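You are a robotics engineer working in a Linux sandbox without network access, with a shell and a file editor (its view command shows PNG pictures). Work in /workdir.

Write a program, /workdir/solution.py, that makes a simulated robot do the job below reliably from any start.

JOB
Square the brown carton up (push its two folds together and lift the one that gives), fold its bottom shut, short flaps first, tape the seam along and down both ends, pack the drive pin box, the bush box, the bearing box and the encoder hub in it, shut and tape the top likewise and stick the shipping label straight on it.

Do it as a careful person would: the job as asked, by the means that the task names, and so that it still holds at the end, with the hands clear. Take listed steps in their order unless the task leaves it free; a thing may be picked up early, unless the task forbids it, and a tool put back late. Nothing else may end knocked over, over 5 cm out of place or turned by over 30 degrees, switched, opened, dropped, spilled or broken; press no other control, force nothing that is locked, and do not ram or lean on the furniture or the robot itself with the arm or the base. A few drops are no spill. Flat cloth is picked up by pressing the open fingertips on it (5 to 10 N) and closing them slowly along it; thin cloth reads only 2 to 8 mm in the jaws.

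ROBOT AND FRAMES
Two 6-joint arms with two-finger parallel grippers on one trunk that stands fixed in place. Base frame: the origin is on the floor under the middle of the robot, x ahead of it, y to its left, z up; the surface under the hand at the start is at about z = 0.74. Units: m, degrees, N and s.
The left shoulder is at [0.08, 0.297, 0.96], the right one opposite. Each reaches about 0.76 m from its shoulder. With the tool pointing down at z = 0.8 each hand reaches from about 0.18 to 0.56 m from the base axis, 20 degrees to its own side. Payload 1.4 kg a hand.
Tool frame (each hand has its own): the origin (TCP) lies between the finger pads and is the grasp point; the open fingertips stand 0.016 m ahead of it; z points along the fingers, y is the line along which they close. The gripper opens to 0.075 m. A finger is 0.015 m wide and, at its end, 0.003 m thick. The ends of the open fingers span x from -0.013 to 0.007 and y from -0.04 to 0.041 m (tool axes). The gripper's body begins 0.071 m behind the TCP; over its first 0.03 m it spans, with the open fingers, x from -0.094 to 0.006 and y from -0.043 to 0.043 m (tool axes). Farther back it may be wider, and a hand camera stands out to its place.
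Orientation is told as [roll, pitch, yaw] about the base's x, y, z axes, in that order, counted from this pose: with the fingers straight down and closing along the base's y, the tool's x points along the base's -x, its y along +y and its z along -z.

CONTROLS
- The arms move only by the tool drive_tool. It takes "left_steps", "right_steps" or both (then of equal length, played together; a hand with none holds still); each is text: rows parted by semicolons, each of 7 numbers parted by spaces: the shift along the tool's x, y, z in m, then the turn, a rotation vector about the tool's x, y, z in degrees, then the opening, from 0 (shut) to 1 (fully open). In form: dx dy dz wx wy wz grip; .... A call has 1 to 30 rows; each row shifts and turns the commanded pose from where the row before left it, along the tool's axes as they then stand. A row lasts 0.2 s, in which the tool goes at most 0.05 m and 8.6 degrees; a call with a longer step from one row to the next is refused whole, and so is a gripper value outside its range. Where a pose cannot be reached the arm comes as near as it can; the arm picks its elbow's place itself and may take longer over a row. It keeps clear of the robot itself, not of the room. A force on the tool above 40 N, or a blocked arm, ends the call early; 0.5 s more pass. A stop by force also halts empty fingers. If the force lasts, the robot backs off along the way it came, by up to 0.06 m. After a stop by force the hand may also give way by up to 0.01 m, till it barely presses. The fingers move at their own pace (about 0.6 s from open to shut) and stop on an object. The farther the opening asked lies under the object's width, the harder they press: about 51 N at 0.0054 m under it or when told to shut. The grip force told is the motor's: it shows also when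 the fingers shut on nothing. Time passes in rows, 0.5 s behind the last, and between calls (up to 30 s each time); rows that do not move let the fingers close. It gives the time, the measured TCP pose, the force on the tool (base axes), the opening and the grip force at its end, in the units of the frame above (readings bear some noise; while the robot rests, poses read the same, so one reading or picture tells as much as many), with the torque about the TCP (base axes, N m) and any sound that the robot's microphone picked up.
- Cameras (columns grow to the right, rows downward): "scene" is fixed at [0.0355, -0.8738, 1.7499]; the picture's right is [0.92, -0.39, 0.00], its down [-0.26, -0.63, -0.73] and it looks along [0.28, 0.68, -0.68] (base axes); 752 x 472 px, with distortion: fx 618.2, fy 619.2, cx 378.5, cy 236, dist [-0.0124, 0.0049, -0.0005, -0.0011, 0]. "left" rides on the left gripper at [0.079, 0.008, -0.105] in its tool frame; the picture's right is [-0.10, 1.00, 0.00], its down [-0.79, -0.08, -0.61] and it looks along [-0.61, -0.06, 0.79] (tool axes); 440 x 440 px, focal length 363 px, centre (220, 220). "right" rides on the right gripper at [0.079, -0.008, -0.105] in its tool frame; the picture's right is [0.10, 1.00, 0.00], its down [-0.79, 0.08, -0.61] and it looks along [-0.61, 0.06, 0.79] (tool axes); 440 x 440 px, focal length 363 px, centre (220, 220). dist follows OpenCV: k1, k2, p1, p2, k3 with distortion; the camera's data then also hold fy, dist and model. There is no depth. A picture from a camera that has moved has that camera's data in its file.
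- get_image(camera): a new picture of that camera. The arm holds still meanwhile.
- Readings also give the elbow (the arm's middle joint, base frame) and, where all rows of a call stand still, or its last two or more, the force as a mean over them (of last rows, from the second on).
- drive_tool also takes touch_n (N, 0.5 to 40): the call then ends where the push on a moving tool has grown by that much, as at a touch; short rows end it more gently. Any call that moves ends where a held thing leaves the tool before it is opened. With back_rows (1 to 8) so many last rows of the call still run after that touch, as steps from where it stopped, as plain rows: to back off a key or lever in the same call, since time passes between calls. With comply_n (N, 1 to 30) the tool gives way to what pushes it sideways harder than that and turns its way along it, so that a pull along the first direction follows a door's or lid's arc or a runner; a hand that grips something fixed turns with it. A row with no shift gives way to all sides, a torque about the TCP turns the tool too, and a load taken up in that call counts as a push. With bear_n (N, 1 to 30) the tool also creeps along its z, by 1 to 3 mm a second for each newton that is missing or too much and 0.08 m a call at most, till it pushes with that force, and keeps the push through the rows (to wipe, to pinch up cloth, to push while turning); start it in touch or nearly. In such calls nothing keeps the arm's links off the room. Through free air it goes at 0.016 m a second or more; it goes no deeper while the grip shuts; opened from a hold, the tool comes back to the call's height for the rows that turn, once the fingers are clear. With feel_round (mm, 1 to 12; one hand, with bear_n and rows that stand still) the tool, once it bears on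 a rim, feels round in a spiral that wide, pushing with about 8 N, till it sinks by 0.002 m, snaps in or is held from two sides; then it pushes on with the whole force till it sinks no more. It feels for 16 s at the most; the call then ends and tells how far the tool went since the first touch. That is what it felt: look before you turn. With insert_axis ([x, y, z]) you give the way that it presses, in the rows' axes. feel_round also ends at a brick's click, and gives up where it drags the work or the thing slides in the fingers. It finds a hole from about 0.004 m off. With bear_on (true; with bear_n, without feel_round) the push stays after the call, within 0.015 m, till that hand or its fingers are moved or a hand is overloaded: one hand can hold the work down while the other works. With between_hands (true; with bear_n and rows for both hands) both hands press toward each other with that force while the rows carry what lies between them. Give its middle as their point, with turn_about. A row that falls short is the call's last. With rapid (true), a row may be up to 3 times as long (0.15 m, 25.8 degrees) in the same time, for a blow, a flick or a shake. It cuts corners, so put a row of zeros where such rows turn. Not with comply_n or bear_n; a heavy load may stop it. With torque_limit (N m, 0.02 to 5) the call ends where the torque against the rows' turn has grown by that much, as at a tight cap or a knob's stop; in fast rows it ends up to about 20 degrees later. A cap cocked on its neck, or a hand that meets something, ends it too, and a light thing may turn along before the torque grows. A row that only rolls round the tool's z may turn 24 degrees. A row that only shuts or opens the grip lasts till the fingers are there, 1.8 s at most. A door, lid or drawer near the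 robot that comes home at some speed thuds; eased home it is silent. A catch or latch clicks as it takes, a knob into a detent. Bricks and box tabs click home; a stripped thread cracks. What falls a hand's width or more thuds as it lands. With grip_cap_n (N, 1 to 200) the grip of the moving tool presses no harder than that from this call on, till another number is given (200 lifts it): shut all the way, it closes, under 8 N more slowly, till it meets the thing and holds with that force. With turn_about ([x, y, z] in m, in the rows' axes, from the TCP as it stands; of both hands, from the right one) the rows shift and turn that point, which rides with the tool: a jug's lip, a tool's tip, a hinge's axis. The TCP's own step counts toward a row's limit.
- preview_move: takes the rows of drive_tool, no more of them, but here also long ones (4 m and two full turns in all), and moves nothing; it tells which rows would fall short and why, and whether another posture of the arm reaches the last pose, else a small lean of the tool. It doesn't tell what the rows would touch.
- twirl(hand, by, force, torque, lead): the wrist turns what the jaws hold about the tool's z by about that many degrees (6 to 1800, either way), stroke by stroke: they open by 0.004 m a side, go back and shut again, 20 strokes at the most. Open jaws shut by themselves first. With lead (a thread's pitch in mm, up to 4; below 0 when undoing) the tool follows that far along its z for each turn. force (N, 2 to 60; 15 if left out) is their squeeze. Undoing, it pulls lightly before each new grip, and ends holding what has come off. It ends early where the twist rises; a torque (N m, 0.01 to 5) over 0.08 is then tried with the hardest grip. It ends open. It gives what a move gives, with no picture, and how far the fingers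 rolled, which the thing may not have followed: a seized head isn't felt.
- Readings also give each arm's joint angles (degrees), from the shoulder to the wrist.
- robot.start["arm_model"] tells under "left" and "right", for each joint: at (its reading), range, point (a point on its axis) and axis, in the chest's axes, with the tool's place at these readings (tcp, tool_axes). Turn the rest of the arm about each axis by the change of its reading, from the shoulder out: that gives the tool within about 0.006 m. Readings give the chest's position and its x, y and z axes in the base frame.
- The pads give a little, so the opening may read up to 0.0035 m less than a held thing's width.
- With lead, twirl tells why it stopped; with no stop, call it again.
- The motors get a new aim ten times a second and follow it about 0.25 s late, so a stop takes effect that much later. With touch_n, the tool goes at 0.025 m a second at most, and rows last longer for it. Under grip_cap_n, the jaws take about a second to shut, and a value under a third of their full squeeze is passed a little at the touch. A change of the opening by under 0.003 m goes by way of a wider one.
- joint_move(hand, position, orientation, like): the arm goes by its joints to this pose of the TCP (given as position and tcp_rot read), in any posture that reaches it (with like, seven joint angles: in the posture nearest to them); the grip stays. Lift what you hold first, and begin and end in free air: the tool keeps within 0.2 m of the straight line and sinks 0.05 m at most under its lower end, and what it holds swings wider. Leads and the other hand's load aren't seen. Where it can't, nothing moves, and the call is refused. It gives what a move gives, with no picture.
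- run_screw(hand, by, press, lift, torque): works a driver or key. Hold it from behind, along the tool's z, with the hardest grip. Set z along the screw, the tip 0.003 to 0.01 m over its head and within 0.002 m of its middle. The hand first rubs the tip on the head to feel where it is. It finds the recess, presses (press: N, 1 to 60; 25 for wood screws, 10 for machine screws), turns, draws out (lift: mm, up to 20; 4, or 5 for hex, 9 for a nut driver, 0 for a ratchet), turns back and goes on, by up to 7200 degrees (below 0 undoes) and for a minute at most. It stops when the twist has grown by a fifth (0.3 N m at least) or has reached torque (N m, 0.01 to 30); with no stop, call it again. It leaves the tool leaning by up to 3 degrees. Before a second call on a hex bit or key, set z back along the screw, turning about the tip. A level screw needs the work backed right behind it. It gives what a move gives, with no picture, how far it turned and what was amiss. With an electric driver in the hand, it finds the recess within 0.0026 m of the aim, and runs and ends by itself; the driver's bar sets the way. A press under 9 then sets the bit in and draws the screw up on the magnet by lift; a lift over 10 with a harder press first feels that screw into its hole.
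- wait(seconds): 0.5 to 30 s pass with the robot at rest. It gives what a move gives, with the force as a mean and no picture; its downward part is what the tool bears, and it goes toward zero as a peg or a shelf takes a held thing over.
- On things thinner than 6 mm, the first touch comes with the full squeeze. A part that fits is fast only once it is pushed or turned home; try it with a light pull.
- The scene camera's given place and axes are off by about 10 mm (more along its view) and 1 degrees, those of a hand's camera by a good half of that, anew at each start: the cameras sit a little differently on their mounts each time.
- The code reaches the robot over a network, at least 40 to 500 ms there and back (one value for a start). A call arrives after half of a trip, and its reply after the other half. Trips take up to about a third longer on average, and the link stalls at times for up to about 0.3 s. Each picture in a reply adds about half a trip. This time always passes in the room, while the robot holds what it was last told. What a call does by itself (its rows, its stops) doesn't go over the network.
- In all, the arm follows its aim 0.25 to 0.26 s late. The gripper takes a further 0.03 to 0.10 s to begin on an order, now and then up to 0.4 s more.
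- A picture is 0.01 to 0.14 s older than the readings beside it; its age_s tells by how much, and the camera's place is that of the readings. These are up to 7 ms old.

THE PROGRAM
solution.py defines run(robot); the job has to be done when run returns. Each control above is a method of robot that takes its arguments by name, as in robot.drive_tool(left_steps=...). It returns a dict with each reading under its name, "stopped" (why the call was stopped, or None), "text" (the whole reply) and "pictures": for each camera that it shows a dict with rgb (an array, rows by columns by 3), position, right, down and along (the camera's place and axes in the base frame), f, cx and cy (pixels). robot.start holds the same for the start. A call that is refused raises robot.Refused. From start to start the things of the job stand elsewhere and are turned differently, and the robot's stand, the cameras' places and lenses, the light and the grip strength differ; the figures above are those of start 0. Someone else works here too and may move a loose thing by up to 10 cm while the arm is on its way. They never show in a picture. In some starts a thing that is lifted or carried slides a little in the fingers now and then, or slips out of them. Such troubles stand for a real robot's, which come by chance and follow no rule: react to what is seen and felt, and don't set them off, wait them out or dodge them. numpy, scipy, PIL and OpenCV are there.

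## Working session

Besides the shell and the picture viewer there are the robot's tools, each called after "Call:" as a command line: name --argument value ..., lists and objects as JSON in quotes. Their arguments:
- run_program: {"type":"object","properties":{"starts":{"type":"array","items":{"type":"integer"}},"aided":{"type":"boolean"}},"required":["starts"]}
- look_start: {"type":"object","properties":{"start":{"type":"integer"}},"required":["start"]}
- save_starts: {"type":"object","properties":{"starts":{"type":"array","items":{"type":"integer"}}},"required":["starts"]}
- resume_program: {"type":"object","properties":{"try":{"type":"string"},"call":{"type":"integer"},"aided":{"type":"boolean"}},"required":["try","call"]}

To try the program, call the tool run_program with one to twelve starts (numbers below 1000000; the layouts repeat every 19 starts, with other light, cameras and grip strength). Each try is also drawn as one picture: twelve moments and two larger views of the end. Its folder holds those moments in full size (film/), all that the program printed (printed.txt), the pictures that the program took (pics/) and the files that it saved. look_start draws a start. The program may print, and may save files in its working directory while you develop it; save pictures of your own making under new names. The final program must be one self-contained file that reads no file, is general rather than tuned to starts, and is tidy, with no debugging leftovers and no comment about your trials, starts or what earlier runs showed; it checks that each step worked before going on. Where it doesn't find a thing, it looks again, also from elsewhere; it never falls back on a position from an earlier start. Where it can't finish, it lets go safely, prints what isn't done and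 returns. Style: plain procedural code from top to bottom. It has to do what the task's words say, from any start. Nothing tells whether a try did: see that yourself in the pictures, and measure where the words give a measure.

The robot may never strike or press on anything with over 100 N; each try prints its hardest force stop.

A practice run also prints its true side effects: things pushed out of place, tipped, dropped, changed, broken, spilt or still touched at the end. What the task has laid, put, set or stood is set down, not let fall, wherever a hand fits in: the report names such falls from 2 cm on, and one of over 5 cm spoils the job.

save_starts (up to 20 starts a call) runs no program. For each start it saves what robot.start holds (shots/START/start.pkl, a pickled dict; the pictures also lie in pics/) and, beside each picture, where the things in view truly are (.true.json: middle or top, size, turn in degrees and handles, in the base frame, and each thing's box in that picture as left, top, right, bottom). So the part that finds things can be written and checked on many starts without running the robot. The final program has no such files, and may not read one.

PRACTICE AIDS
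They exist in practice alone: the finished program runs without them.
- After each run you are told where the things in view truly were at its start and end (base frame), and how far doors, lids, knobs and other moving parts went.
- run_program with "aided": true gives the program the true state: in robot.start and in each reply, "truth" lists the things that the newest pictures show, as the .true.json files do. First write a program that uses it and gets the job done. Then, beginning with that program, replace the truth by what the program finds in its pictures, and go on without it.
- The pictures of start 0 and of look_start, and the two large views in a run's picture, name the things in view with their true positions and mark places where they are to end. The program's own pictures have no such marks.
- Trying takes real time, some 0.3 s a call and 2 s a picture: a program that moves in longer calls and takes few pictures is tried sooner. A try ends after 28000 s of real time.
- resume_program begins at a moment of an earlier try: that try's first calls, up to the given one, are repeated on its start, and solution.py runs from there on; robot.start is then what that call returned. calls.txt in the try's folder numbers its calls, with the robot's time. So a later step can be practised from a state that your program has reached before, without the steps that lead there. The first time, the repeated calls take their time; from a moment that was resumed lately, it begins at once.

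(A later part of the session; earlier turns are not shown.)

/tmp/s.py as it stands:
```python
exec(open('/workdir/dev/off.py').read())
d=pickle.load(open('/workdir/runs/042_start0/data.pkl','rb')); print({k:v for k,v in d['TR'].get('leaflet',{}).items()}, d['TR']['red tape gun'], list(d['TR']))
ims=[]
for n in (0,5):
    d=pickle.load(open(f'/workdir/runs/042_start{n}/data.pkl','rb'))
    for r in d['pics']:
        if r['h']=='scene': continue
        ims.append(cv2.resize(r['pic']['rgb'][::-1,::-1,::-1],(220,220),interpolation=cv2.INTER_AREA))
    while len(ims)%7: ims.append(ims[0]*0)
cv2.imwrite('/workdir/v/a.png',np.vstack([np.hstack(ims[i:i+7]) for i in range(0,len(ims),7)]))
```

```bash
cd /workdir; cat dev/g_carton.py
```

```text
# ---------------------------------------------------------------- the moves on the carton
# The wrists are soft, so a push is given as a force with its waypoint. The creases spring back and are bent too far.

OUT = {'left': 1, 'right': -1}
EDGE = {h: vec(-0.002, -0.003 * OUT[h], 0.016) for h in HANDS}     # the inner edge of the shut fingertips
PACKING = {'drive pin box': (0.036, 0, 16), 'bush box': (-0.027, 0, 0),     # across the carton, height, roll of the hand
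           'bearing box': (-0.027, 0.03, 0), 'encoder hub': (0.036, 0.03, 5)}


def sin(a):
    return np.sin(np.radians(a))


def cos(a):
    return np.cos(np.radians(a))


def lean(C, h, roll, pitch=0):
    return C @ rpy(-OUT[h] * roll, pitch, 0)


def across(C, a, dip):
    """The left tool points along the seam and down, its jaws open across the seam and are turned about it by a."""
    return C @ ry(a) @ frame(vec(0, -cos(dip), -sin(dip)), y=X)


def lag(h, w):
    """How far the working point of a waypoint is from where it should be."""
    return point(h, w[3]) - w[0] - w[1] @ w[3]


def span():
    return norm(point('left', EDGE['left']) - point('right', EDGE['right']))


def fold(h, at, out, up, roll=12, pitch=0, push=0, down=0):
    """The shut fingertips beside the flat carton's fold."""
    o, C = placed(at, up + 0.008 * abs(sin(pitch)))
    return tip(o + C @ vec(-0.01, 0.12 + out if h == 'left' else -0.29 - out, 0), lean(C, h, roll, pitch), EDGE[h],
               -push * OUT[h] * C[:, 1] - down * Z)


def fold_posture(h, at):
    """The roll and pitch with which a hand gets at its fold."""
    options = [(abs(roll - 10) / 150 + abs(pitch) / 100, (roll, pitch)) for roll in (2, 10, 20, 30) for pitch in (0, -15, -30, -45)]
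    fixed = S['room']['leaflet'] + S['room']['label']
    posture = choose(options, lambda o: ease(fixed, drive, {h: [fold(h, at, 0.014, 0.05, *o), fold(h, at, 0, 0, *o)]}, {h: 0}))
    check(posture is not None, 'the %s hand cannot get at its fold' % h)
    return vec(*posture)


def square(at, postures, spot):
    """Takes the flat carton between the fingertips, slides it to the spot, presses the folds together and lifts the right one."""
    def corner(h, wall, tilt, push, roll, middle=None, out=0 * Z, pitch=0):
        a, b = 0.242 * (sin(tilt) * Z - cos(tilt) * e), 0.172 * (sin(wall - tilt) * Z + cos(wall - tilt) * e)
        heel = o + 0.12 * e if middle is None else o + (middle - (a + b) @ e / 2) * e
        force = -OUT[h] * push * unit(a - b) - (3 * Z if h == 'left' and middle is None else 0)
        return tip(heel + out + (a + 0.001 * Z if h == 'left' else b), lean(C, h, roll, pitch), EDGE[h], force)

    level = {'left': 0.001, 'right': 0.005}
    travel(*(fold(h, at, 0.014, 0.05, *postures[h]) for h in HANDS), opening=0)
    both(lambda h: [fold(h, at, 0.014, 0.014, *postures[h])], step=0.02)
    both(lambda h: [fold(h, at, 0.014, level[h], *postures[h]), fold(h, at, 0, level[h], *postures[h], 7)], step=0.008)
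    check(0.4 < span() < 0.425, 'the fingertips missed the folds')
    both(lambda h: [fold(h, at + t * (spot - at), 0, level[h], *(postures[h] + t * ((12, 0) - postures[h])), 7)
                    for t in np.linspace(0.2, 1, 5)], step=0.01, swing=2.5)
    go(fold('left', spot, 0, 0, push=23, down=4), fold('right', spot, 0, 0.005, push=23), step=0.007)
    flat = span()
    go(right=fold('right', spot, -0.003, 0.035, push=23), step=0.005)
    C = rz(spot[2])
    o, e = placed(spot)[0] - 0.01 * C[:, 0], -C[:, 1]
    go(corner('left', 14, 0, 7, 12), corner('right', 14, 0, 7, 14), step=0.012)
    go(corner('left', 40, 0, 5, 14), corner('right', 40, 0, 5, 25), step=0.015)
    check(flat - 0.04 < span() < flat - 0.006, 'the fold did not give')
    for stages, push, hold_rows in (([(55, 6, 22), (70, 15, 35), (90, 25, 45), (105, 32, 45), (120, 38, 45), (135, 43, 45), (140, 44, 45)], 4, 3),
                                    ([(130, 35, 40), (115, 22, 40), (100, 10, 40), (92, 0, 40)], 2, 0)):
        both(lambda h: [corner(h, wall, tilt, push, roll if h == 'left' else 35, 0.07) for wall, tilt, roll in stages], step=0.017, hold=hold_rows)
    go(corner('left', 92, 0, 0, 35, 0.07, 0.008 * Z - 0.025 * e), corner('right', 92, 0, 0, 38, 0.07, 0.06 * e - 0.006 * Z, -15), step=0.012)
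    go(corner('left', 92, 0, 0, 40, 0.07, 0.033 * Z - 0.04 * e), corner('right', 92, 0, 0, 40, 0.07, 0.09 * e - 0.036 * Z, -35))


def squared_place(spot):
    return vec(*(placed(spot)[0] - 0.087 * rz(spot[2])[:, 1])[:2], spot[2])


def clamp(h, middle, yaw, a, off=0.0, force=0, roll=30):
    """A hand on its short wall: two open fingertips of the left one turn the carton about the shut ones of the right."""
    C = rz(yaw)
    out = OUT[h] * C[:, 1]
    R, at = (across(C, a, 36), vec(-0.01, 0, 0.016)) if h == 'left' else (lean(C, h, roll, -50), EDGE[h])
    return tip(middle + (0.124 + off) * out, R, at, -force * out)


def carry_carton(at, tipped, to, tip_by):
    """Clamps the carton between the hands and takes it to another place, level or tipped on by a quarter turn."""
    start, end = (o + 0.013 * C[:, 2] for o, C in (carton_frame(at, tipped), carton_frame(to, tipped + tip_by)))
    first, roll = -50 * tip_by / 90, 40 if tipped == LYING else 30
    travel(left=clamp('left', start + 0.03 * Z, at[2], first, 0.06), opening=1)
    travel(right=clamp('right', start + 0.03 * Z, at[2], first, 0.06, roll=roll), opening=0)
    both(lambda h: [clamp(h, start, at[2], first, 0.025, roll=roll)])
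    both(lambda h: [clamp(h, start, at[2], first, 0, 8, roll)], step=0.01)
    check(0.235 < norm(point('left', vec(-0.01, 0, 0.016)) - point('right', EDGE['right'])) < 0.265, 'the hands missed the walls')
    height = TABLE + 0.175 if tip_by else start[2] + 0.004
    both(lambda h: [clamp(h, vec(*(start + t * (end - start))[:2], height), at[2] + t * (to[2] - at[2]), first + t * tip_by,
                          0, 8, roll + t * (30 - roll)) for t in np.linspace(0, 1, 10)], step=0.02 if tip_by else 0.012, swing=5)
    both(lambda h: [clamp(h, end - 0.002 * Z, to[2], first + tip_by, 0, 8)], step=0.01)
    both(lambda h: [clamp(h, end, to[2], first + tip_by, 0.03)], step=0.012)
    both(lambda h: [clamp(h, end + 0.03 * Z, to[2], first + tip_by, 0.06)])


def fold_short(at, rim):
    """Each hand folds its flap in, and then pinches it against the wall."""
    o, C = placed(at, rim - TABLE)
    o = o - 0.012 * C[:, 0]

    def flap(h, a, r=0.062, off=0.0, force=0, wide=0.075):
        out = OUT[h] * C[:, 1]
        normal = cos(a) * out + sin(a) * Z
        roll, pitch = (np.interp(a, (0, 90), v) for v in (((30, 20), (-10, -10)) if h == 'left' else ((22, 20), (-42, -22))))
        return tip(o - 0.004 * Z + 0.12 * out + r * (cos(a) * Z - sin(a) * out) + (0.004 + off) * normal, lean(C, h, roll, pitch),
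                   vec(-0.002, -OUT[h] * (wide / 2 + 0.003 * (a < 100)), 0.016), -force * normal)

    def back(off, force=0):
        return tip(o - 0.018 * Z - (0.124 + off) * C[:, 1], lean(C, 'right', 25, -35), vec(-0.002, 0.0405, 0.016), force * C[:, 1])

    def need(a):
        return min(6, a / 4)

    def pinch(h):
        for a, wide in ((150, 0.045), (160, 0.032), (165, 0.023)):
            drive({h: [flap(h, a, 0.05, 0, 2, wide)]}, {h: wide / 0.075}, step=0.006, hold=1)

    travel(flap('left', 0, 0.055, 0.05), back(0.05), opening=1)
    go(flap('left', -20, off=0.01), back(0.02))
    angles = np.arange(0, 121, 10)
    drive({'left': [flap('left', a, force=need(a)) for a in angles] + [flap('left', 135, 0.055, force=6)],
           'right': [back(0, need(a) * max(0, cos(a))) for a in angles] + [back(0.002)]}, step=0.012)
    pinch('left')
    drive({'right': [back(0.02), flap('right', -20, off=0.01)]}, step=0.025)
    drive({'right': [flap('right', a, force=need(a)) for a in angles] + [flap('right', 135, 0.055, force=6)]}, step=0.012)
    pinch('right')
    both(lambda h: [flap(h, 135, 0.05)], grips={h: 1 for h in HANDS}, step=0.008)
    both(lambda h: [flap(h, 100), flap(h, 60), flap(h, 0, 0.075, 0.02)], step=0.025)


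def fold_long(at, rim):
    """Folds the far flap and then the near one; in the end the left hand holds both down."""
    o, C = placed(at, rim - TABLE)
    n, d = C[:, 0], C[:, 1]

    def flap(h, a, off=0.0, force=0, brace=0):
        out = OUT[h] * n
        normal = cos(a) * out + sin(a) * Z
        P = o - 0.002 * Z + 0.085 * out + np.interp(a, (45, 90), (0.068, 0.062)) * (cos(a) * Z - sin(a) * out) + (0.004 + off) * normal
        if h == 'left':
            R = across(C, min(20, a / 2), min(45, 35 + a / 4))
            return tip(P + 0.042 * d, R, vec(0.004, -0.0405, 0.016), -force * normal - brace * n)
        return tip(P + 0.015 * d, lean(C, h, 25, -35), vec(-0.008, 0, 0.016), -force * normal)

    def back(off, force=0):
        return tip(o - 0.036 * Z + 0.022 * d - (0.089 + off) * n, C @ rx(38) @ rpy(0, -53, 0), vec(-0.01, 0, 0.016), force * n)

    def straddle(u, z, force):
        return tip(o + 0.055 * d + u * n + z * Z, across(C, 0, 45), vec(0.004, 0, 0.016), -force * Z)

    def need(a):
        return min(8, a / 2.5)

    angles = np.linspace(0, 90, 10)
    travel(shifted(flap('left', 0, 0.03), 0.11 * d), shifted(back(0.03), 0.04 * Z - 0.2 * d), opening=1)
    go(flap('left', 0, 0.021), back(0.02))
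    drive({'left': [flap('left', a, 0, need(a) + 8 * (a > 85)) for a in angles], 'right': [back(0, need(a) * cos(a)) for a in angles]}, step=0.012)
    check(norm(lag('left', flap('left', 90))) < 0.022, 'the far long flap does not go down')
    go(right=back(0.02))
    go(right=flap('right', 0, 0.025), grips={'right': 0}, step=0.025)
    drive({'right': [flap('right', a, 0, need(a) + 4 * (a > 85)) for a in angles],
           'left': [flap('left', 90, 0, 16, need(a) * cos(a)) for a in angles]}, step=0.012)
    check(norm(lag('right', flap('right', 90))) < 0.022, 'the near long flap does not go down')
    go(left=straddle(0.06, 0.01, 4), step=0.008, swing=4)
    go(left=straddle(0.03, 0.008, 4), step=0.01)
    go(left=straddle(0, 0.008, 2), grips={'left': 0.6}, step=0.01)
    go(left=straddle(0, 0.002, 16), step=0.006)
    drive({'right': [flap('right', 90, 0.03), shifted(flap('right', 90, 0.07), -0.08 * d)]})


def run_tape(at, rim):
    """Rolls the tape up the right wall, along the seam and down the left wall, and tears it off."""
    o, C = placed(at, rim - TABLE)
    n, d = C[:, 0], C[:, 1]
    grasp = S['grasp']['right']
    nose = grasp[1].T @ (ROLLER - grasp[0])

    def gun(s, z, slope, along=0.0, down=0.0):
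        G = frame(-n, x=-cos(slope) * d - sin(slope) * Z)
        return tip(o + s * d + z * Z, G @ grasp[1], nose, along * d - down * Z)

    def roll(step, *points):
        drive({'right': [gun(*p) for p in points]}, step=step, swing=3)

    def roller():
        return (point('right', nose) - o) @ C

    def steady(z, force=0):
        R = C @ frame(rz(-121) @ vec(cos(29), 0, -sin(29)), x=-Z) @ rz(-55)
        return tip(o + 0.065 * n + 0.085 * d + z * Z, R, vec(0.003, 0, 0.016), -force * Z)

    travel(right=gun(-0.2, -0.02, 86))
    go(right=gun(-0.155, -0.06, 86), step=0.02)
    roll(0.006, (-0.136, -0.06, 86, 6))
    roll(0.008, (-0.136, -0.012, 86, 6), (-0.136, 0, 86, 4))
    roll(0.005, (-0.133, 0.01, 86, 2), (-0.122, 0.015, 86, 0.5, 1), (-0.116, 0.014, 85, 0, 5), (-0.105, 0.014, 84, 0, 7))
    roll(0.01, (-0.04, 0.014, 78, 0, 8))
    go(left=shifted(S['goal']['left'], 0.025 * Z), step=0.015)
    go(left=steady(0.03), grips={'left': 0})
    go(left=steady(0.003, 12), step=0.01)
    roll(0.01, *((s, 0.014, np.interp(s, (-0.04, 0.1), (78, 42)), 0, 7) for s in np.linspace(-0.02, 0.1, 7)))
    roll(0.008, (0.116, 0.014, 41, 0, 4), (0.124, 0.013, 40, 0, 2))
    for s in np.arange(0.132, 0.154, 0.004):
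        roll(0.004, (s, 0.009, 40, 0, 0.8))
        if roller()[2] < 0.006:
            break
    roll(0.005, (s + 0.006, -0.002, 39), (s + 0.006, -0.014, 38))
    roll(0.006, (s + 0.004, -0.016, 38, -2))
    s = np.clip(roller()[1], 0.125, 0.16)
    roll(0.006, (s, -0.016, 38, -5), (s, -0.06, 38, -5))
    roll(0.01, (s + 0.005, -0.06, 40), (s + 0.03, -0.05, 55))
    roll(0.015, (s + 0.055, 0.045, 75))
    go(left=steady(0.035), step=0.015)
    travel(left=HOME['left'], opening=1)
    drive({'right': [gun(0, 0.06, 86), gun(-0.2, 0.04, 86)]})


def packing_poses(name, at):
    """The right tool above the open carton, and where it sets a part down."""
    u, z, roll = PACKING[name]
    o, C = placed(at, 0.006 + z)
    p, R = on(vec(*(o + u * C[:, 0])[:2], at[2] - 90), part_grasp(name), 0.006 + z)
    heel, T = o + (u - 0.021) * C[:, 0], turn(-roll * C[:, 1])
    p, R = heel + T @ (p - heel), T @ R
    return (vec(p[0], p[1], TABLE + 0.232), R), (p, R)


def label_tool(P, yaw, dip=28):
    C = rz(yaw)
    return tip(P, frame(C @ ry(dip) @ X, x=C[:, 1]), vec(-0.002, 0, 0.016))


def peel_label(at):
    """Pinches the end that stands out from the feeder, and lifts the label off."""
    o, C = placed(at, 0.075)
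    n, end = C[:, 0], o - 0.057 * C[:, 0]
    travel(left=label_tool(end - 0.04 * n + 0.05 * Z, at[2], 35), opening=0.3)
    go(left=label_tool(end - 0.02 * n + 0.004 * Z, at[2]), step=0.02)
    go(left=label_tool(end + 0.015 * n, at[2]), step=0.008)
    grip('left', 0)
    drive({'left': [label_tool(end + 0.015 * n + 0.05 * Z, at[2]), label_tool(end - 0.01 * n + 0.13 * Z, at[2])]}, step=0.008)
    bear('left', 'label', balls=np.array([(x, y, z, 0.02) for x in (-0.02, 0.02) for y in (-0.02, 0.02) for z in (0.04, 0.07, 0.09)]))


def lay_label(at):
    """Sets the label's free end on the near long flap, lowers the rest round it and dabs it down."""
    o, C = placed(at, RIM[UPRIGHT] + 0.004 - TABLE)
    d, end = C[:, 1], o + C @ vec(-0.042, -0.025, 0)

    def arc(a, r=0.097):
        return label_tool(end + r * (cos(a) * d + sin(a) * Z), at[2] - 90)

    def dab(s, z, force=0):
        return tip(end + s * d + z * Z, C @ rpy(12, -10, 0), vec(-0.002, 0, 0.016), -force * Z)

    def dabs(*stations):
        drive({'right': [w for s in stations for w in (dab(s, 0.012), dab(s, -0.003, 6), dab(s, -0.003, 6), dab(s, 0.012))]}, step=0.007)

    travel(left=shifted(arc(48), 0.06 * Z))
    go(left=shifted(arc(48), 0.03 * Z))
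    go(left=arc(48), step=0.008)
    drive({'left': [arc(a) for a in (40, 30, 20, 10, 4)]}, step=0.006)
    bear('left', None)
    travel(right=dab(0.01, 0.05), opening=0.4)
    dabs(0.01, 0.03)
    go(right=dab(0.03, -0.003, 6), step=0.007)
    grip('left', 0.15)
    go(left=arc(4, 0.135), step=0.005)
    go(left=shifted(arc(4, 0.16), 0.06 * Z))
    travel(left=HOME['left'], opening=1)
    dabs(0.03, 0.05, 0.07, 0.088, 0.105)
    go(right=dab(0.105, 0.07))
```

```bash
cd /workdir; cat dev/h_job.py dev/dbg2.py dev/x1.py dev/off2.py; cat B D DD V
```

```text
# ---------------------------------------------------------------- the plan

def around(centre, *steps):
    """Places round a preferred one, each with its drawback."""
    offsets = np.stack(np.meshgrid(*steps), axis=3).reshape(-1, 3)
    return [(norm(offset * (5, 5, 0.02)), centre + offset) for offset in offsets]


def ground(name, start, end=None):
    """The room that a thing takes in a place, or on its way to another."""
    way = [start] if end is None else [start + t * (end - start) for t in (0, 0.5, 1)]
    return stuffing([box for at in way for box in boxes_of(name, at)])


def all_closing(at):
    for rim in RIM.values():
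        fold_short(at, rim)
        fold_long(at, rim)
        hold('right', 'tape gun', TAPING_GRASP)
        run_tape(at, rim)
        bear('right', None)
    lay_label(at)


def all_packing(at):
    carry_carton(S['work'], INVERTED, at, 90)
    carry_carton(at, LYING_SHUT, at, 90)
    for name in PARTS:
        drive({'right': packing_poses(name, at)})
    carry_carton(at, UPRIGHT, S['work'], 0)


def all_opening(spot):
    square(S['at']['flat carton'], S['postures'], spot)
    carry_carton(squared_place(spot), LYING, S['work'], 90)


def plan():
    """Chooses where the carton is squared, closed and packed, and where the gun waits. Notes the room that this takes."""
    fixed, flat, home = S['room']['leaflet'] + S['room']['label'], S['at']['flat carton'], S['at']['tape gun']
    steps, zone = np.arange(-4, 5), []

    def settle(what, options, action, bulk, boxes):
        def rate(at):
            free = min(inland(at) - 0.07, box_gap(bulk(at), boxes)) / 0.012
            return free if free < 0.2 else min(free, ease(fixed, action, at))

        place = choose(options, rate)
        check(place is not None, 'no room to %s the carton' % what)
        zone.extend([bulk(place), rehearse(action, place)[1]])
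        return place

    S['work'] = settle('close', around(vec(0.42, -0.175, 30), 0.007 * steps, 0.015 * steps, (0, -4, 4)), all_closing,
                       lambda at: ground('standing carton', at), fixed + S['room']['tape gun'])
    S['aside'] = settle('pack', around(vec(0.37, -0.28, 12), 0.015 * steps, 0.02 * steps, (0, -8, 8)), all_packing,
                        lambda at: np.vstack([ground('lying carton', at), ground('standing carton', at, S['work'])]), fixed)
    S['postures'] = {h: fold_posture(h, flat) for h in HANDS}
    spots = [(drawback + norm((at - flat) * (2, 2, 0.008)), at)
             for drawback, at in around(vec(0.38, -0.13, 5), 0.015 * steps, 0.025 * steps, (0, -10, 10, 20))]
    S['spot'] = settle('square', spots, all_opening,
                       lambda at: np.vstack([ground('flat carton', at), ground('lying carton', squared_place(at))]), fixed)
    zone += [ground('flat carton', flat, S['spot']), ground('lying carton', squared_place(S['spot']), S['work'])]
    S['zone'] = np.vstack([balls[balls[:, 2] - balls[:, 3] < TABLE + 0.08] for balls in zone])
    S['gun home'] = home
    S['park'] = parking(home)


def parking(start):
    """A place to which the gun can be slid, where it is out of the way and can be taken up for taping."""
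    boxes = obstacles('tape gun', *PARTS)

    def rate(at):
        free = min(inland(at) - 0.06, box_gap(S['zone'], boxes_of('tape gun', at))) / 0.012
        free = free if free < 0.2 else min(free, ease(boxes, reach_down, 'right', on(at, TAPING_GRASP), 1))
        return free if free < 0.2 else min(free, max([-9] + [ease(boxes, slide_gun, g, start, at) for _, g in sliding_grasps(start, at)[:1]]))

    steps = 0.03 * np.arange(-5, 6)
    place = choose([(drawback / 2 + norm((at - start)[:2]), at) for drawback, at in around(vec(0.35, -0.62, 35), steps, steps, (-10, 0, 10, 25))], rate)
    check(place is not None, 'no place for the tape gun to wait')
    return place


# ---------------------------------------------------------------- the job

def withdraw(h):
    """Draws a hand back the way that gains most room."""
    p, R = S['goal'][h]
    ways = [(p + 0.05 * unit(d), R) for d in (Z, -R[:, 2], OUT[h] * Y + 0.3 * Z, Z - R[:, 2])]
    boxes, other = obstacles(), other_arm(h)
    ways = [(clearance(h, ik(h, *w), S['grip'][h], boxes, other), i, w) for i, w in enumerate(ways) if margin(h, *w) > 2]
    if ways:
        go(**{h: max(ways)[2]}, step=0.015)


def recover(hands):
    """After some trouble: puts back what the hands still hold, and takes them clear."""
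    for h in hands:
        name = S['holding'][h]
        if name in WIDTH and gap(h) < 0.012:
            bear(h, None)
            note(name, S['at'][name])
            grip(h, 1)
        withdraw(h)
    for h in hands:
        if S['holding'][h] in WIDTH:
            put_down(h, S['at'][S['holding'][h]])
    rest(*hands)


def attempt(step, *arguments, hands=HANDS, tries=3):
    for tries_left in reversed(range(tries)):
        try:
            return step(*arguments)
        except (Failed, S['robot'].Refused) as trouble:
            print('%s: %s' % (step.__name__.replace('_', ' '), trouble))
            if not tries_left:
                raise Failed(str(trouble))
            recover(hands)


def in_the_way(name, at):
    return box_gap(S['zone'], boxes_of(name, at)) < 0.015


def clear_away(name):
    if in_the_way(name, S['at'][name]):
        here = S['at'][name]
        places = [(2 * norm((vec(x, y) - here[:2])) + abs(yaw) / 900, vec(x, y, here[2] + yaw)) for x in np.arange(0.2, 0.56, 0.03)
                  for y in np.arange(0, 0.46, 0.03) for yaw in range(-150, 181, 30)]
        move_part('left', name, places, lambda at: (box_gap(S['zone'], boxes_of(name, at)) - 0.02) / 0.012)


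def make_room():
    plan()
    rest('right')
    for name in sorted(PARTS, key=lambda name: -S['at'][name][1]):
        attempt(clear_away, name, tries=5)
    rest('left')
    attempt(shift_gun, S['park'])


def square_up():
    find_carton('flat carton')
    flat = S['at']['flat carton']
    square(flat, {h: fold_posture(h, flat) for h in HANDS}, S['spot'])
    forget('flat carton')
    S.update(tipped=LYING, leaning=15)
    note('carton', [*squared_place(S['spot']), 81] + [0] * 8)
    find_carton()
    check(S['at']['carton'][3] > 65, 'the carton does not stay square')


def move_carton(place, tipped):
    carry_carton(S['at']['carton'], S['tipped'], S[place], tipped - S['tipped'])
    S['tipped'] = tipped
    note('carton', [*S[place], *S['at']['carton'][3:]])
    find_carton()


def flaps_now(angles):
    at = S['at']['carton'].copy()
    at[BOTTOM if S['tipped'] == INVERTED else TOP] = angles
    note('carton', at)


def fold_short_flaps():
    fold_short(S['at']['carton'], RIM[S['tipped']])
    flaps_now((100, 100, 0, 0))
    find_carton()


def fetch_gun():
    if best_grasp('right', 'tape gun', S['at']['tape gun'], [(0, TAPING_GRASP)]) is None:
        shift_gun(parking(S['at']['tape gun']))
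    take_hold('right', 'tape gun', [(0, TAPING_GRASP)])
    lift('right', 0.09)


def shut_and_tape():
    rim = RIM[S['tipped']]
    fold_long(S['at']['carton'], rim)
    flaps_now((100, 100, 90, 90))
    o, C = placed(S['at']['carton'], rim - TABLE - 0.05)
    check(locate('carton', [look_at('right', o, 0.36, C @ side) for side in (vec(-0.4, -1, 1), vec(0.3, -1, 1))]), 'the carton is not seen shut')
    attempt(fetch_gun, hands=['right'], tries=5)
    run_tape(S['at']['carton'], rim)
    put_down('right', S['park'])
    S['leaning'] = 0.5
    find_carton()


def pack(name):
    upright = part_grasps(name, [0])
    if best_grasp('right', name, S['at'][name], upright) is None or S['at'][name][1] > 0.06:
        rest('right')
        steps = 0.025 * np.arange(-4, 7)
        move_part('left', name, around(vec(0.27, -0.05, 0), steps, steps, range(-150, 181, 30)),
                  lambda at: max(ease(obstacles(name), reach_down, 'right', on(at, g), 1) for _, g in upright))
    rest('left')
    take_hold('right', name, upright)
    lift('right', 0.08)
    above, inside = packing_poses(name, S['at']['carton'])
    travel(right=above)
    let_go('right', inside)
    go(right=above)


def stick_label():
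    find('label')
    peel_label(S['at']['label'])
    lay_label(S['at']['carton'])
    find_carton()


def gun_back():
    shift_gun(S['gun home'])


JOB = [('find the things', survey), ('make room', make_room), ('square the carton up', square_up),
       ('turn its bottom up', move_carton, 'work', INVERTED), ('fold the short bottom flaps', fold_short_flaps),
       ('shut and tape the bottom', shut_and_tape), ('lay the carton on its side', move_carton, 'aside', LYING_SHUT),
       ('stand it upright', move_carton, 'aside', UPRIGHT), *(('pack the ' + name, pack, name) for name in PARTS),
       ('bring the carton back', move_carton, 'work', UPRIGHT), ('fold the short top flaps', fold_short_flaps),
       ('shut and tape the top', shut_and_tape), ('stick the label on', stick_label), ('put the tape gun back', gun_back)]


def run(robot):
    begin(robot)
    for done, (_, step, *arguments) in enumerate(JOB):
        try:
            attempt(step, *arguments)
        except (Failed, robot.Refused):
            print('Not done: ' + '; '.join(entry[0] for entry in JOB[done:]))
            break
    try:
        recover(HANDS)
    except (Failed, robot.Refused) as trouble:
        print('The hands stay where they are:', trouble)
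import builtins, pickle, threading, os, time, glob, traceback
np.set_printoptions(precision=3, suppress=True, linewidth=200)
LOG = open('log.txt', 'w'); DRY = 'runs_dry' in os.getcwd(); TR = {}; NEW = {}; VIEWS = []
def print(*a, **k):
    builtins.print(*a, **k, file=LOG, flush=True)
WATCH = 3600
def _dog():
    t0 = time.time()
    while time.time() - t0 < WATCH: threading.Event().wait(2)
    print('WATCHDOG'); os._exit(3)
threading.Thread(target=_dog, daemon=True).start()
class Tap:
    def __init__(s, robot): s.r = robot; s.n = 0; s.start = robot.start; s.Refused = robot.Refused
    def __getattr__(s, k):
        f = getattr(s.r, k)
        def g(*a, **kw):
            s.n += 1; r = f(*a, **kw)
            if k == 'get_image':
                NEW.clear(); NEW.update({t['name'].replace('brown carton ', ''): t for t in r.get('truth') or []}); TR.update(NEW)
            ex = [l for l in r['text'].split('\n') if l and not l.startswith(('stops so far', 'left_', 'right_', 'chest', 'time_s', 'left joints', 'right joints'))]
            if ex and k != 'get_image': print('  >> call', s.n, where(), ' | '.join(ex)[:160])
            return r
        return g
def where():
    return [f.name + ':%d' % f.lineno for f in traceback.extract_stack() if f.name not in ('drive', 'go', 'both', 'check_clear', 'g', 'where', 'travel', 'roll', 'look', 'grip', 'pause', '<lambda>') and 'solution' in f.filename][-1]
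def angles():
    f = lambda n: '%.0f' % (TR[n]['now'] + 0.0) if n in TR else '?'
    return 'wall %s bot %s top %s' % (f('left wall'), *(','.join(f(w + ' %s flap' % e) for w in ('left', 'right', 'front', 'back')) for e in ('bottom', 'top')))
def scene(tag=''):
    if not DRY and S['rehearsal'] is None: S['robot'].get_image(camera='scene'); print('   scene', tag, angles())
def check_clear(paths, grips):
    worst = {}
    for k in range(len(list(paths.values())[0])):
        Q = {h: ik(h, *(paths[h][k] if h in paths else S['goal'][h])[:2]) for h in HANDS}
        if any(q is None for q in Q.values()): continue
        B = {h: body(h, Q[h], (grips or {}).get(h, S['grip'][h])) for h in HANDS}; A = {h: np.vstack(B[h]) for h in HANDS}
        g = {'arms': ball_gap(A['left'], A['right']) - 0.012}
        for h in paths:
            g[h + ' self'] = own_gap(*B[h]) - 0.003
            g[h + ' table'] = (A[h][:, 2] - A[h][:, 3]).min() - TABLE + 0.005
            for n, boxes in S['room'].items():
                if 'carton' not in n and not (n == 'label' and 'peel' in where()): g[h + ' ' + n] = box_gap(A[h], boxes)
        for n, v in g.items():
            if v < worst.get(n, 0): worst[n] = v
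    if worst: print('HIT', where(), {n: int(v * 1000) for n, v in worst.items()})
_drive = drive
def drive(paths, *a, **k):
    if S['rehearsal'] is None:
        for h, ps in paths.items():
            m = [margin(h, *p[:2]) for p in ps]
            if min(m) < 3: print('MARGIN', where(), h, ik(h, *ps[int(np.argmin(m))][:2]))
        if DRY: check_clear(paths, a[0] if a else k.get('grips'))
    _drive(paths, *a, **k)
_look = look
def look(h):
    if DRY: return None
    v = _look(h); v['n'] = len(VIEWS); VIEWS.append(1); os.makedirs('views', exist_ok=True)
    pickle.dump((dict({k: v[k] for k in ('hand', 'rgb', 'f', 'centre', 'gap', 'joints', 'n')}, truth=dict(NEW), t=S['reply']['time_s'], at=where()), state()), open('views/%03d.pkl' % v['n'], 'wb'))
    return v
def state():
    return dict(S={k: v for k, v in S.items() if k not in ('robot', 'zone', 'reply')}, ZERO=ZERO, FOOT=FOOT, MOUNT=MOUNT)
def true_place(name):
    k, a = {'flat carton': ('brown carton', 90), 'carton': ('brown carton', 90), 'tape gun': ('red tape gun', 0), 'label': ('shipping label', 90)}.get(name, (name, 0))
    if k not in TR: return None
    c = TR[k]['centre']
    if name == 'carton' and 'left wall' in TR and 'right wall' in TR: c = (np.array(TR['left wall']['centre']) + TR['right wall']['centre']) / 2
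    return vec(c[0], c[1], TR[k]['yaw'] + a)
_locate = locate
def locate(name, views):
    if DRY: return True
    before = S['at'].get(name); ok = _locate(name, views); at = S['at'].get(name); t = true_place(name)
    if before is not None:
        print('   see', name, [v['n'] for v in views][:6], 'ok' if ok else 'NO', at[:3], 'moved (%.0f,%.0f,%.0f)' % tuple((at - before)[:3] * (1000, 1000, 1)), '' if t is None else 'err (%.0f,%.0f,%.0f)' % (*(at[:2] - t[:2]) * 1000, wrap(at[2] - t[2], 90) * ('hub' not in name)),
              '%d/%d' % agreement(views, shape_of(name, at)), *((at[3:].round().astype(int).tolist(), angles()) if name == 'carton' else ()))
    return ok
_check = check
def check(holds, trouble):
    if DRY and not trouble.startswith('no ') and 'cannot' not in trouble: return
    _check(holds, trouble)
_plan = plan
def plan():
    t = time.process_time(); _plan(); print('PLAN %.0fs' % (time.process_time() - t), *('%s %s' % (k, S[k]) for k in ('work', 'aside', 'spot', 'park')), 'flat', S['at']['flat carton'], 'clear', [n for n in PARTS if in_the_way(n, S['at'][n])])
if DRY:
    def survey():
        th, S['table top'] = pickle.load(open('/workdir/v/lay%s.pkl' % os.environ['LAY'], 'rb')); S['at'] = {}
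        for k, v in th.items(): note(k, v)
    JOB[0] = ('find', survey)
_attempt = attempt
def attempt(step, *a, **k):
    top = any(step is j[1] and tuple(a) == tuple(j[2:]) for j in JOB) and 'hands' not in k
    if top and S.get('skip', 0) > 0: S['skip'] -= 1; return
    print('==', step.__name__, *a, 't%.0f cpu%.0f call %d' % (S['reply']['time_s'], time.process_time(), S['robot'].n))
    if DRY: k['tries'] = 1
    r = _attempt(step, *a, **k)
    if top and not DRY:
        S['done'] = S.get('done', 0) + 1; scene(); pause()
        pickle.dump(dict(state(), zone=S.get('zone'), TR=TR, n=S['robot'].n, t=S['reply']['time_s'], p=S['reply']['right_position']), open('ck_%02d.pkl' % S['done'], 'wb')); print('   ck', S['done'], 'call', S['robot'].n)
    if top and S.get('done', 0) >= STOP: raise Failed('stop')
    return r
STOP = 99
_begin = begin
def begin(robot):
    _begin(Tap(robot))
    if robot.start['time_s'] > 0.01:
        ds = [(pickle.load(open(f, 'rb')), f) for f in sorted(glob.glob('../*/ck_[0-9]*.pkl'), key=os.path.getmtime, reverse=True)]
        d, f = min(ds, key=lambda d: round(abs(d[0]['t'] - robot.start['time_s']) + 100 * norm(np.subtract(d[0]['p'], robot.start['right_position'])), 2))
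        S.update(d['S'], zone=d['zone'], skip=d['S']['done']); TR.update(d['TR']); ZERO.update(d['ZERO']); FOOT.update(d['FOOT']); MOUNT.update(d['MOUNT']); S['robot'].n = d['n']; print('RESUME', f, d['t'], robot.start['time_s'])
_run = run
def run(robot):
    try: _run(robot)
    except Exception: print(traceback.format_exc(limit=-5))
    print('END t%.0f cpu%.0f' % (S['reply']['time_s'], time.process_time()))
_lift = lift
def lift(h, height):
    _lift(h, height); look(h); print('   gap %.4f' % gap(h))
_lay = lay_label
def lay_label(at):
    if S['rehearsal'] is None: look('left'); scene('label up')
    _lay(at)
_let_go = let_go
def let_go(h, w):
    _let_go(h, w)
    if not DRY and h == 'right' and w[0][1] > -0.4 and w[0][1] < -0.2: go(right=shifted(w, 0.1 * Z)); look(h)
_span = span
def span():
    s = _span()
    if S['rehearsal'] is None: print('   span %.3f' % s)
    return s
_lag = lag
def lag(h, w):
    s = _lag(h, w)
    if S['rehearsal'] is None: print('   lag', h, (s * 1000).round()); scene()
    return s
_run_tape = run_tape
def run_tape(at, rim):
    if S['rehearsal'] is None: scene('before tape')
    _run_tape(at, rim)
import os,sys,pickle,traceback,time
os.makedirs('/workdir/runs_dry/t',exist_ok=True); os.chdir('/workdir/runs_dry/t')
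for f in ('a_arm','b_room','d_see','e_things','f_hold','g_carton','h_job','vz'): exec(compile(open('/workdir/dev/%s.py'%f).read(),f,'exec'))
np.set_printoptions(precision=3, suppress=True, linewidth=200)
class _R: start=pickle.load(open('/workdir/shots/16/start.pkl','rb'))
def lay(n):
    begin(_R); th,S['table top']=pickle.load(open('/workdir/v/lay%d.pkl'%n,'rb')); S['at']={}
    for k,v in th.items(): note(k,v)
def why(action,*a,boxes=None,k=5):
    global imagine
    old=imagine; out=[]
    def im(paths,grips):
        loc=[f.name+':%d'%f.lineno for f in traceback.extract_stack() if f.filename in('g_carton','f_hold') and f.name not in('roll','<lambda>','dabs')]
        for h,path in paths.items():
            for w in path:
                q=ik(h,*w[:2]); fr=margin(h,*w[:2])
                if q is None: out.append((-9,loc[-1:],h,'unreach')); continue
                hand,arm=body(h,q,grips[h]); j=np.argmin(np.minimum(q-LIMITS[:,0],LIMITS[:,1]-q))
                out.append((round(fr/10,2),loc[-1:],h,'J%d=%.0f z%.2f'%(j+1,q[j],w[0][2]))); out.append((round(own_gap(hand,arm)/.012,2),loc[-1:],h,'self'))
                for n in boxes or ('leaflet','label'): out.append((round(box_gap(np.vstack([hand,arm[:10]]),S['room'][n])/.012,2),loc[-1:],h,n))
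            S['goal'][h], S['grip'][h] = path[-1][:2], grips[h]
    imagine=im; rehearse(action,*a); imagine=old; seen=set(); r=[]
    for o in sorted(out,key=lambda o:o[0]):
        key=(str(o[1]),o[2],o[3][:2])
        if key not in seen and o[0]<1: seen.add(key); r.append('%s %s %s %s'%(o[0],o[1][0] if o[1] else '',o[2][0],o[3]))
    return ' | '.join(r[:k])
def view(run,n,k):
    v,st=pickle.load(open(glob.glob('/workdir/runs/%03d_start%d/views/%03d.pkl'%(run,n,k))[0],'rb'))
    S.update(st['S']); ZERO.update(st['ZERO']); FOOT.update(st['FOOT']); MOUNT.update(st['MOUNT'])
    if v['hand'] in S['table']: sort_colours(v)
    return v
PAL=np.array([(60,120,80),(200,150,90),(255,130,0),(255,0,0),(0,0,255),(0,255,0),(220,220,220),(0,0,0),(90,0,90)],np.uint8)
def draw(v,shapes=(),cols=(),k=2,pal=False):
    im=cv2.resize(PAL[v['colour']] if pal else v['rgb'].astype(np.uint8),None,fx=k,fy=k,interpolation=cv2.INTER_CUBIC)
    for c in cols:
        for p in outline(v,c): cv2.circle(im,tuple(((p[:2]+.5)*k-.5).round().astype(int)),2,(255,0,255),-1)
    for s in shapes:
        for c,pieces in s.items():
            for p in silhouette(v,pieces): cv2.circle(im,tuple(((p[:2]+.5)*k-.5).round().astype(int)),1,(255,255,0),-1)
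    cv2.putText(im,str(v['n']),(4,30),0,1,(0,255,255),2)
    return im
#!/bin/bash
cd /workdir; ./mk.sh dev/a_arm.py dev/b_room.py dev/d_see.py dev/e_things.py dev/f_hold.py dev/g_carton.py dev/h_job.py "$@"
#!/bin/bash
cd /workdir; OMP_NUM_THREADS=1 timeout 300 python3 dry.py "$@"
#!/bin/bash
cd /workdir; echo "$@" | tr ' ' '\n' | xargs -P2 -I{} sh -c './D {} > v/dry{}.txt 2>&1'; for n in "$@"; do grep -v '^END\|^$' v/dry$n.txt | cut -c1-250; done
#!/bin/bash
# V run start name|- cols scale pal(0/1/2) k... : views with the noted shape
cd /workdir; OMP_NUM_THREADS=1 timeout 200 python3 - "$@" <<'Q'
exec(open('/workdir/dev/off2.py').read())
run,n,name,cols,sc,pal=sys.argv[1:7]; ims=[]
for k in sys.argv[7:]:
    v=view(int(run),int(n),int(k)); sh=[shape_of(name,S['at'][name])] if name!='-' else []
    if pal!='1': ims.append(draw(v,sh))
    if pal!='0': ims.append(draw(v,[],list(sh[0]) if sh else [],pal=True))
mont(ims,int(cols),float(sc))
Q
```

```bash
cd /workdir; cat runs/044_start9/log.txt | cut -c1-220 | tail -45; echo; cat runs/044_start0/log.txt | cut -c1-260 | tail -28
```

```text
   see flat carton [27, 28, 29, 30] NO [ 0.456 -0.185 18.815] moved (0,0,0) err (-2,3,1) 419/59
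   see flat carton [27, 28, 29, 30, 31, 32] ok [ 0.457 -0.184 18.871] moved (0,1,0) err (-1,4,1) 494/123
   span 0.407
   span 0.407
   span 0.405
square up: the fold did not give
   see flat carton [33, 34] ok [ 0.362 -0.096  6.408] moved (-95,87,-12) err (-96,92,-12) 162/1
   span 0.406
   span 0.408
   span 0.404
square up: the fold did not give
   see flat carton [35, 36] ok [ 0.358 -0.103  8.883] moved (-4,-7,2) err (-1,2,1) 262/105
   span 0.407
   span 0.408
   span 0.383
   see carton [37, 38] NO [ 0.373 -0.192  5.   ] moved (0,0,0) err (-1,12,0) 110/214 [81, 0, 0, 0, 0, 0, 0, 0, 0] wall 76 bot 0,-0,-0,1 top -0,1,0,-0
   see carton [37, 38, 39, 40] NO [ 0.373 -0.192  5.   ] moved (0,0,0) err (-1,12,0) 179/417 [81, 0, 0, 0, 0, 0, 0, 0, 0] wall 76 bot 0,-0,-0,1 top -0,1,0,-0
   see carton [37, 38, 39, 40, 41, 42] ok [ 0.374 -0.203  5.336] moved (1,-11,0) err (0,1,0) 739/270 [76, -2, 0, 0, 0, 0, 1, 0, -1] wall 76 bot 0,-0,-0,1 top -0,1,0,-0
   scene  wall 76 bot 0,-0,-0,1 top -0,1,0,-0
   ck 3 call 214
== move_carton work 180 t377 cpu30 call 214
   see carton [43, 44] NO [ 0.42  -0.175 30.   ] moved (0,0,0) err (3,1,-2) 55/287 [76, -2, 0, 0, 0, 0, 1, 0, -1] wall 86 bot 0,-0,0,1 top -0,1,0,1
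   see carton [43, 44, 45, 46] NO [ 0.42  -0.175 30.   ] moved (0,0,0) err (3,1,-2) 87/671 [76, -2, 0, 0, 0, 0, 1, 0, -1] wall 86 bot 0,-0,0,1 top -0,1,0,1
   see carton [43, 44, 45, 46, 47, 48] NO [ 0.42  -0.175 30.   ] moved (0,0,0) err (3,1,-2) 111/898 [76, -2, 0, 0, 0, 0, 1, 0, -1] wall 86 bot 0,-0,0,1 top -0,1,0,1
the right hand finds no place to look from
   see carton [49, 50, 51, 52, 53, 54] ok [ 0.416 -0.171 32.272] moved (-4,4,2) err (-1,5,0) 319/53 [86, -1, 0, -1, 0, 1, 0, -2, 1] wall 86 bot 0,-0,0,1 top -0,1,0,1
   scene  wall 86 bot 0,-0,0,1 top -0,1,0,1
   ck 4 call 302
== fold_short_flaps t593 cpu45 call 302
   see carton [64, 65] NO [ 0.416 -0.171 32.272] moved (0,0,0) err (108,-10,12) 4/263 [86, 100, 100, 0, 0, 1, 0, -2, 1] wall 88 bot 105,8,-1,-1 top 0,0,1,1
   see carton [64, 65, 66, 67] NO [ 0.416 -0.171 32.272] moved (0,0,0) err (108,-10,12) 8/650 [86, 100, 100, 0, 0, 1, 0, -2, 1] wall 88 bot 105,8,-1,-1 top 0,0,1,1
   see carton [64, 65, 66, 67, 68, 69] NO [ 0.416 -0.171 32.272] moved (0,0,0) err (108,-10,12) 8/983 [86, 100, 100, 0, 0, 1, 0, -2, 1] wall 88 bot 105,8,-1,-1 top 0,0,1,1
the right hand finds no place to look from
   see carton [70, 71, 72, 73, 74, 75] NO [ 0.416 -0.171 32.272] moved (0,0,0) err (93,-21,16) 0/688 [86, 100, 100, 0, 0, 1, 0, -2, 1] wall 88 bot 99,8,-1,1 top 0,0,-1,1
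fold short flaps: the carton is not to be seen
  >> call 404 fold_short:1322 stopped in row 20 (right hand): the force on the tool passed its limit at 48 N (the readings are from after the stop); the commanded pose is now the measured on
fold short flaps: stopped in row 20 (right hand): the force on the tool passed its limit at 48 N (the readings are from after the stop); the commanded pose is now the measured one
   see carton [85, 86] NO [ 0.416 -0.171 32.272] moved (0,0,0) err (111,-128,8) 7/235 [86, 100, 100, 0, 0, 1, 0, -2, 1] wall 88 bot 105,5,-1,-70 top 0,1,-0,-6
   see carton [85, 86, 87, 88] NO [ 0.416 -0.171 32.272] moved (0,0,0) err (17,-131,-15) 17/584 [86, 100, 100, 0, 0, 1, 0, -2, 1] wall 88 bot 100,5,-1,-40 top 0,1,-1,-0
   see carton [85, 86, 87, 88, 89, 90] NO [ 0.416 -0.171 32.272] moved (0,0,0) err (30,-105,-35) 18/950 [86, 100, 100, 0, 0, 1, 0, -2, 1] wall 88 bot 100,5,-1,-98 top 0,1,1,-3
the right hand finds no place to look from
   see carton [91, 92, 93, 94, 95, 96] NO [ 0.416 -0.171 32.272] moved (0,0,0) err (35,-40,-21) 8/625 [86, 100, 100, 0, 0, 1, 0, -2, 1] wall 88 bot 100,5,-1,-57 top 0,1,1,0
fold short flaps: the carton is not to be seen
Not done: fold the short bottom flaps; shut and tape the bottom; lay the carton on its side; stand it upright; pack the drive pin box; pack the bush box; pack the bearing box; pack the encoder hub; bring the carton back;
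END t1033 cpu69

== shift_gun [ 0.35 -0.62 35.  ] t141 cpu17 call 65
   see tape gun [19] ok [ 0.389 -0.429 23.137] moved (-0,-0,1) err (-3,2,0) 71/13
   see tape gun [20] ok [ 0.351 -0.619 34.556] moved (1,1,-0) err (1,2,-0) 78/12
   scene  wall 2 bot 0,0,0,0 top 0,0,0,0
   ck 2 call 83
== square_up t166 cpu17 call 83
   see flat carton [21, 22] ok [ 0.341 -0.05  20.211] moved (-1,-2,1) err (-4,-2,1) 247/55
   span 0.407
   span 0.407
   span 0.401
square up: the fold did not give
   see flat carton [23, 24] ok [ 0.363 -0.099  6.526] moved (22,-50,-14) err (-3,2,1) 186/2
   span 0.405
   span 0.406
   span 0.385
   see carton [25, 26] ok [ 0.372 -0.2    5.786] moved (-1,-8,1) err (-4,-8,-0) 262/54 [76, 1, -1, 0, 3, 0, 0, 0, -2] wall 77 bot 0,0,0,0 top -0,0,0,0
   scene  wall 77 bot 0,0,0,0 top -0,0,0,0
   ck 3 call 131
== move_carton work 180 t275 cpu19 call 131
   see carton [27, 28] NO [ 0.42  -0.175 30.   ] moved (0,0,0) err (3,2,0) 99/239 [76, 1, -1, 0, 3, 0, 0, 0, -2] wall 88 bot 0,0,0,0 top -0,0,0,1
  >> call 150 look_at:909 left hand out of reach, approached as far as the arm can: row 17 (row 17: the arm would meet the robot's body; short by 0.013 m and 2.0 degrees)
move carton: a move fell short
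  >> call 153 withdraw:1563 left hand out of reach, approached as far as the arm can: row 1 (row 1: the arm would meet the robot's body; short by 0.011 m and 0.0 degrees)
it found no way there; nothing moved
Not done: turn its bottom up; fold the short bottom flaps; shut and tape the bottom; lay the carton on its side; stand it upright; pack the drive pin box; pack the bush box; pack the bearing box; pack the encoder hub; bring the carton back; fold the short top 
  >> call 156 withdraw:1563 left hand out of reach, approached as far as the arm can: row 1 (row 1: the arm would meet the robot's body; short by 0.013 m and 0.0 degrees)
The hands stay where they are: a move fell short
END t349 cpu22
```

View /workdir/start0/pics/000_scene.png

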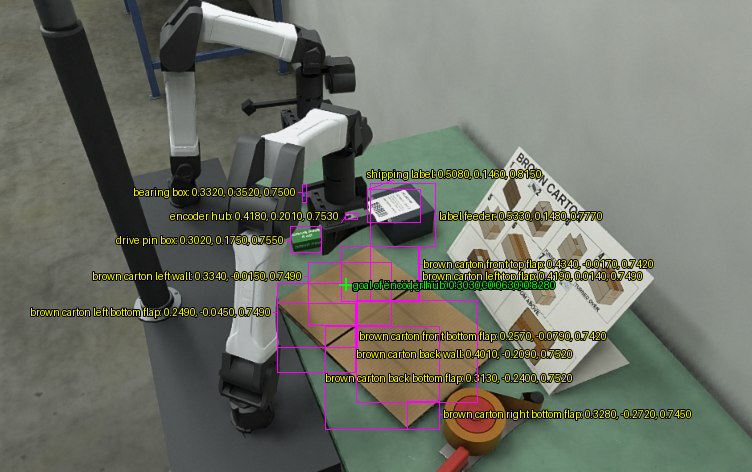

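```bash
cd /workdir; ./V 44 9 carton 4 0.45 2 43 44 64 65; cat dev/vz.py
```

```text
# offline helpers: montage, data loading
import pickle,glob,cv2,numpy as np
def data(run,n): return pickle.load(open(f'/workdir/runs/{run:03d}_start{n}/data.pkl','rb'))
def mont(ims,cols,sc=1.0,out='a',size=440):
    o=[]
    for im in ims:
        if im.ndim==2: im=np.dstack([im]*3)
        if im.dtype!=np.uint8: im=np.clip(im*255,0,255).astype(np.uint8)
        k=size*sc/max(im.shape[:2]); im=cv2.resize(im,None,fx=k,fy=k,interpolation=cv2.INTER_AREA if k<1 else cv2.INTER_CUBIC)
        c=np.zeros((int(size*sc)+1,int(size*sc)+1,3),np.uint8); c[:im.shape[0],:im.shape[1]]=im; o.append(c)
    while len(o)%cols: o.append(o[0]*0)
    cv2.imwrite(f'/workdir/v/{out}.png',np.vstack([np.hstack(o[i:i+cols]) for i in range(0,len(o),cols)])[:,:,::-1])
```

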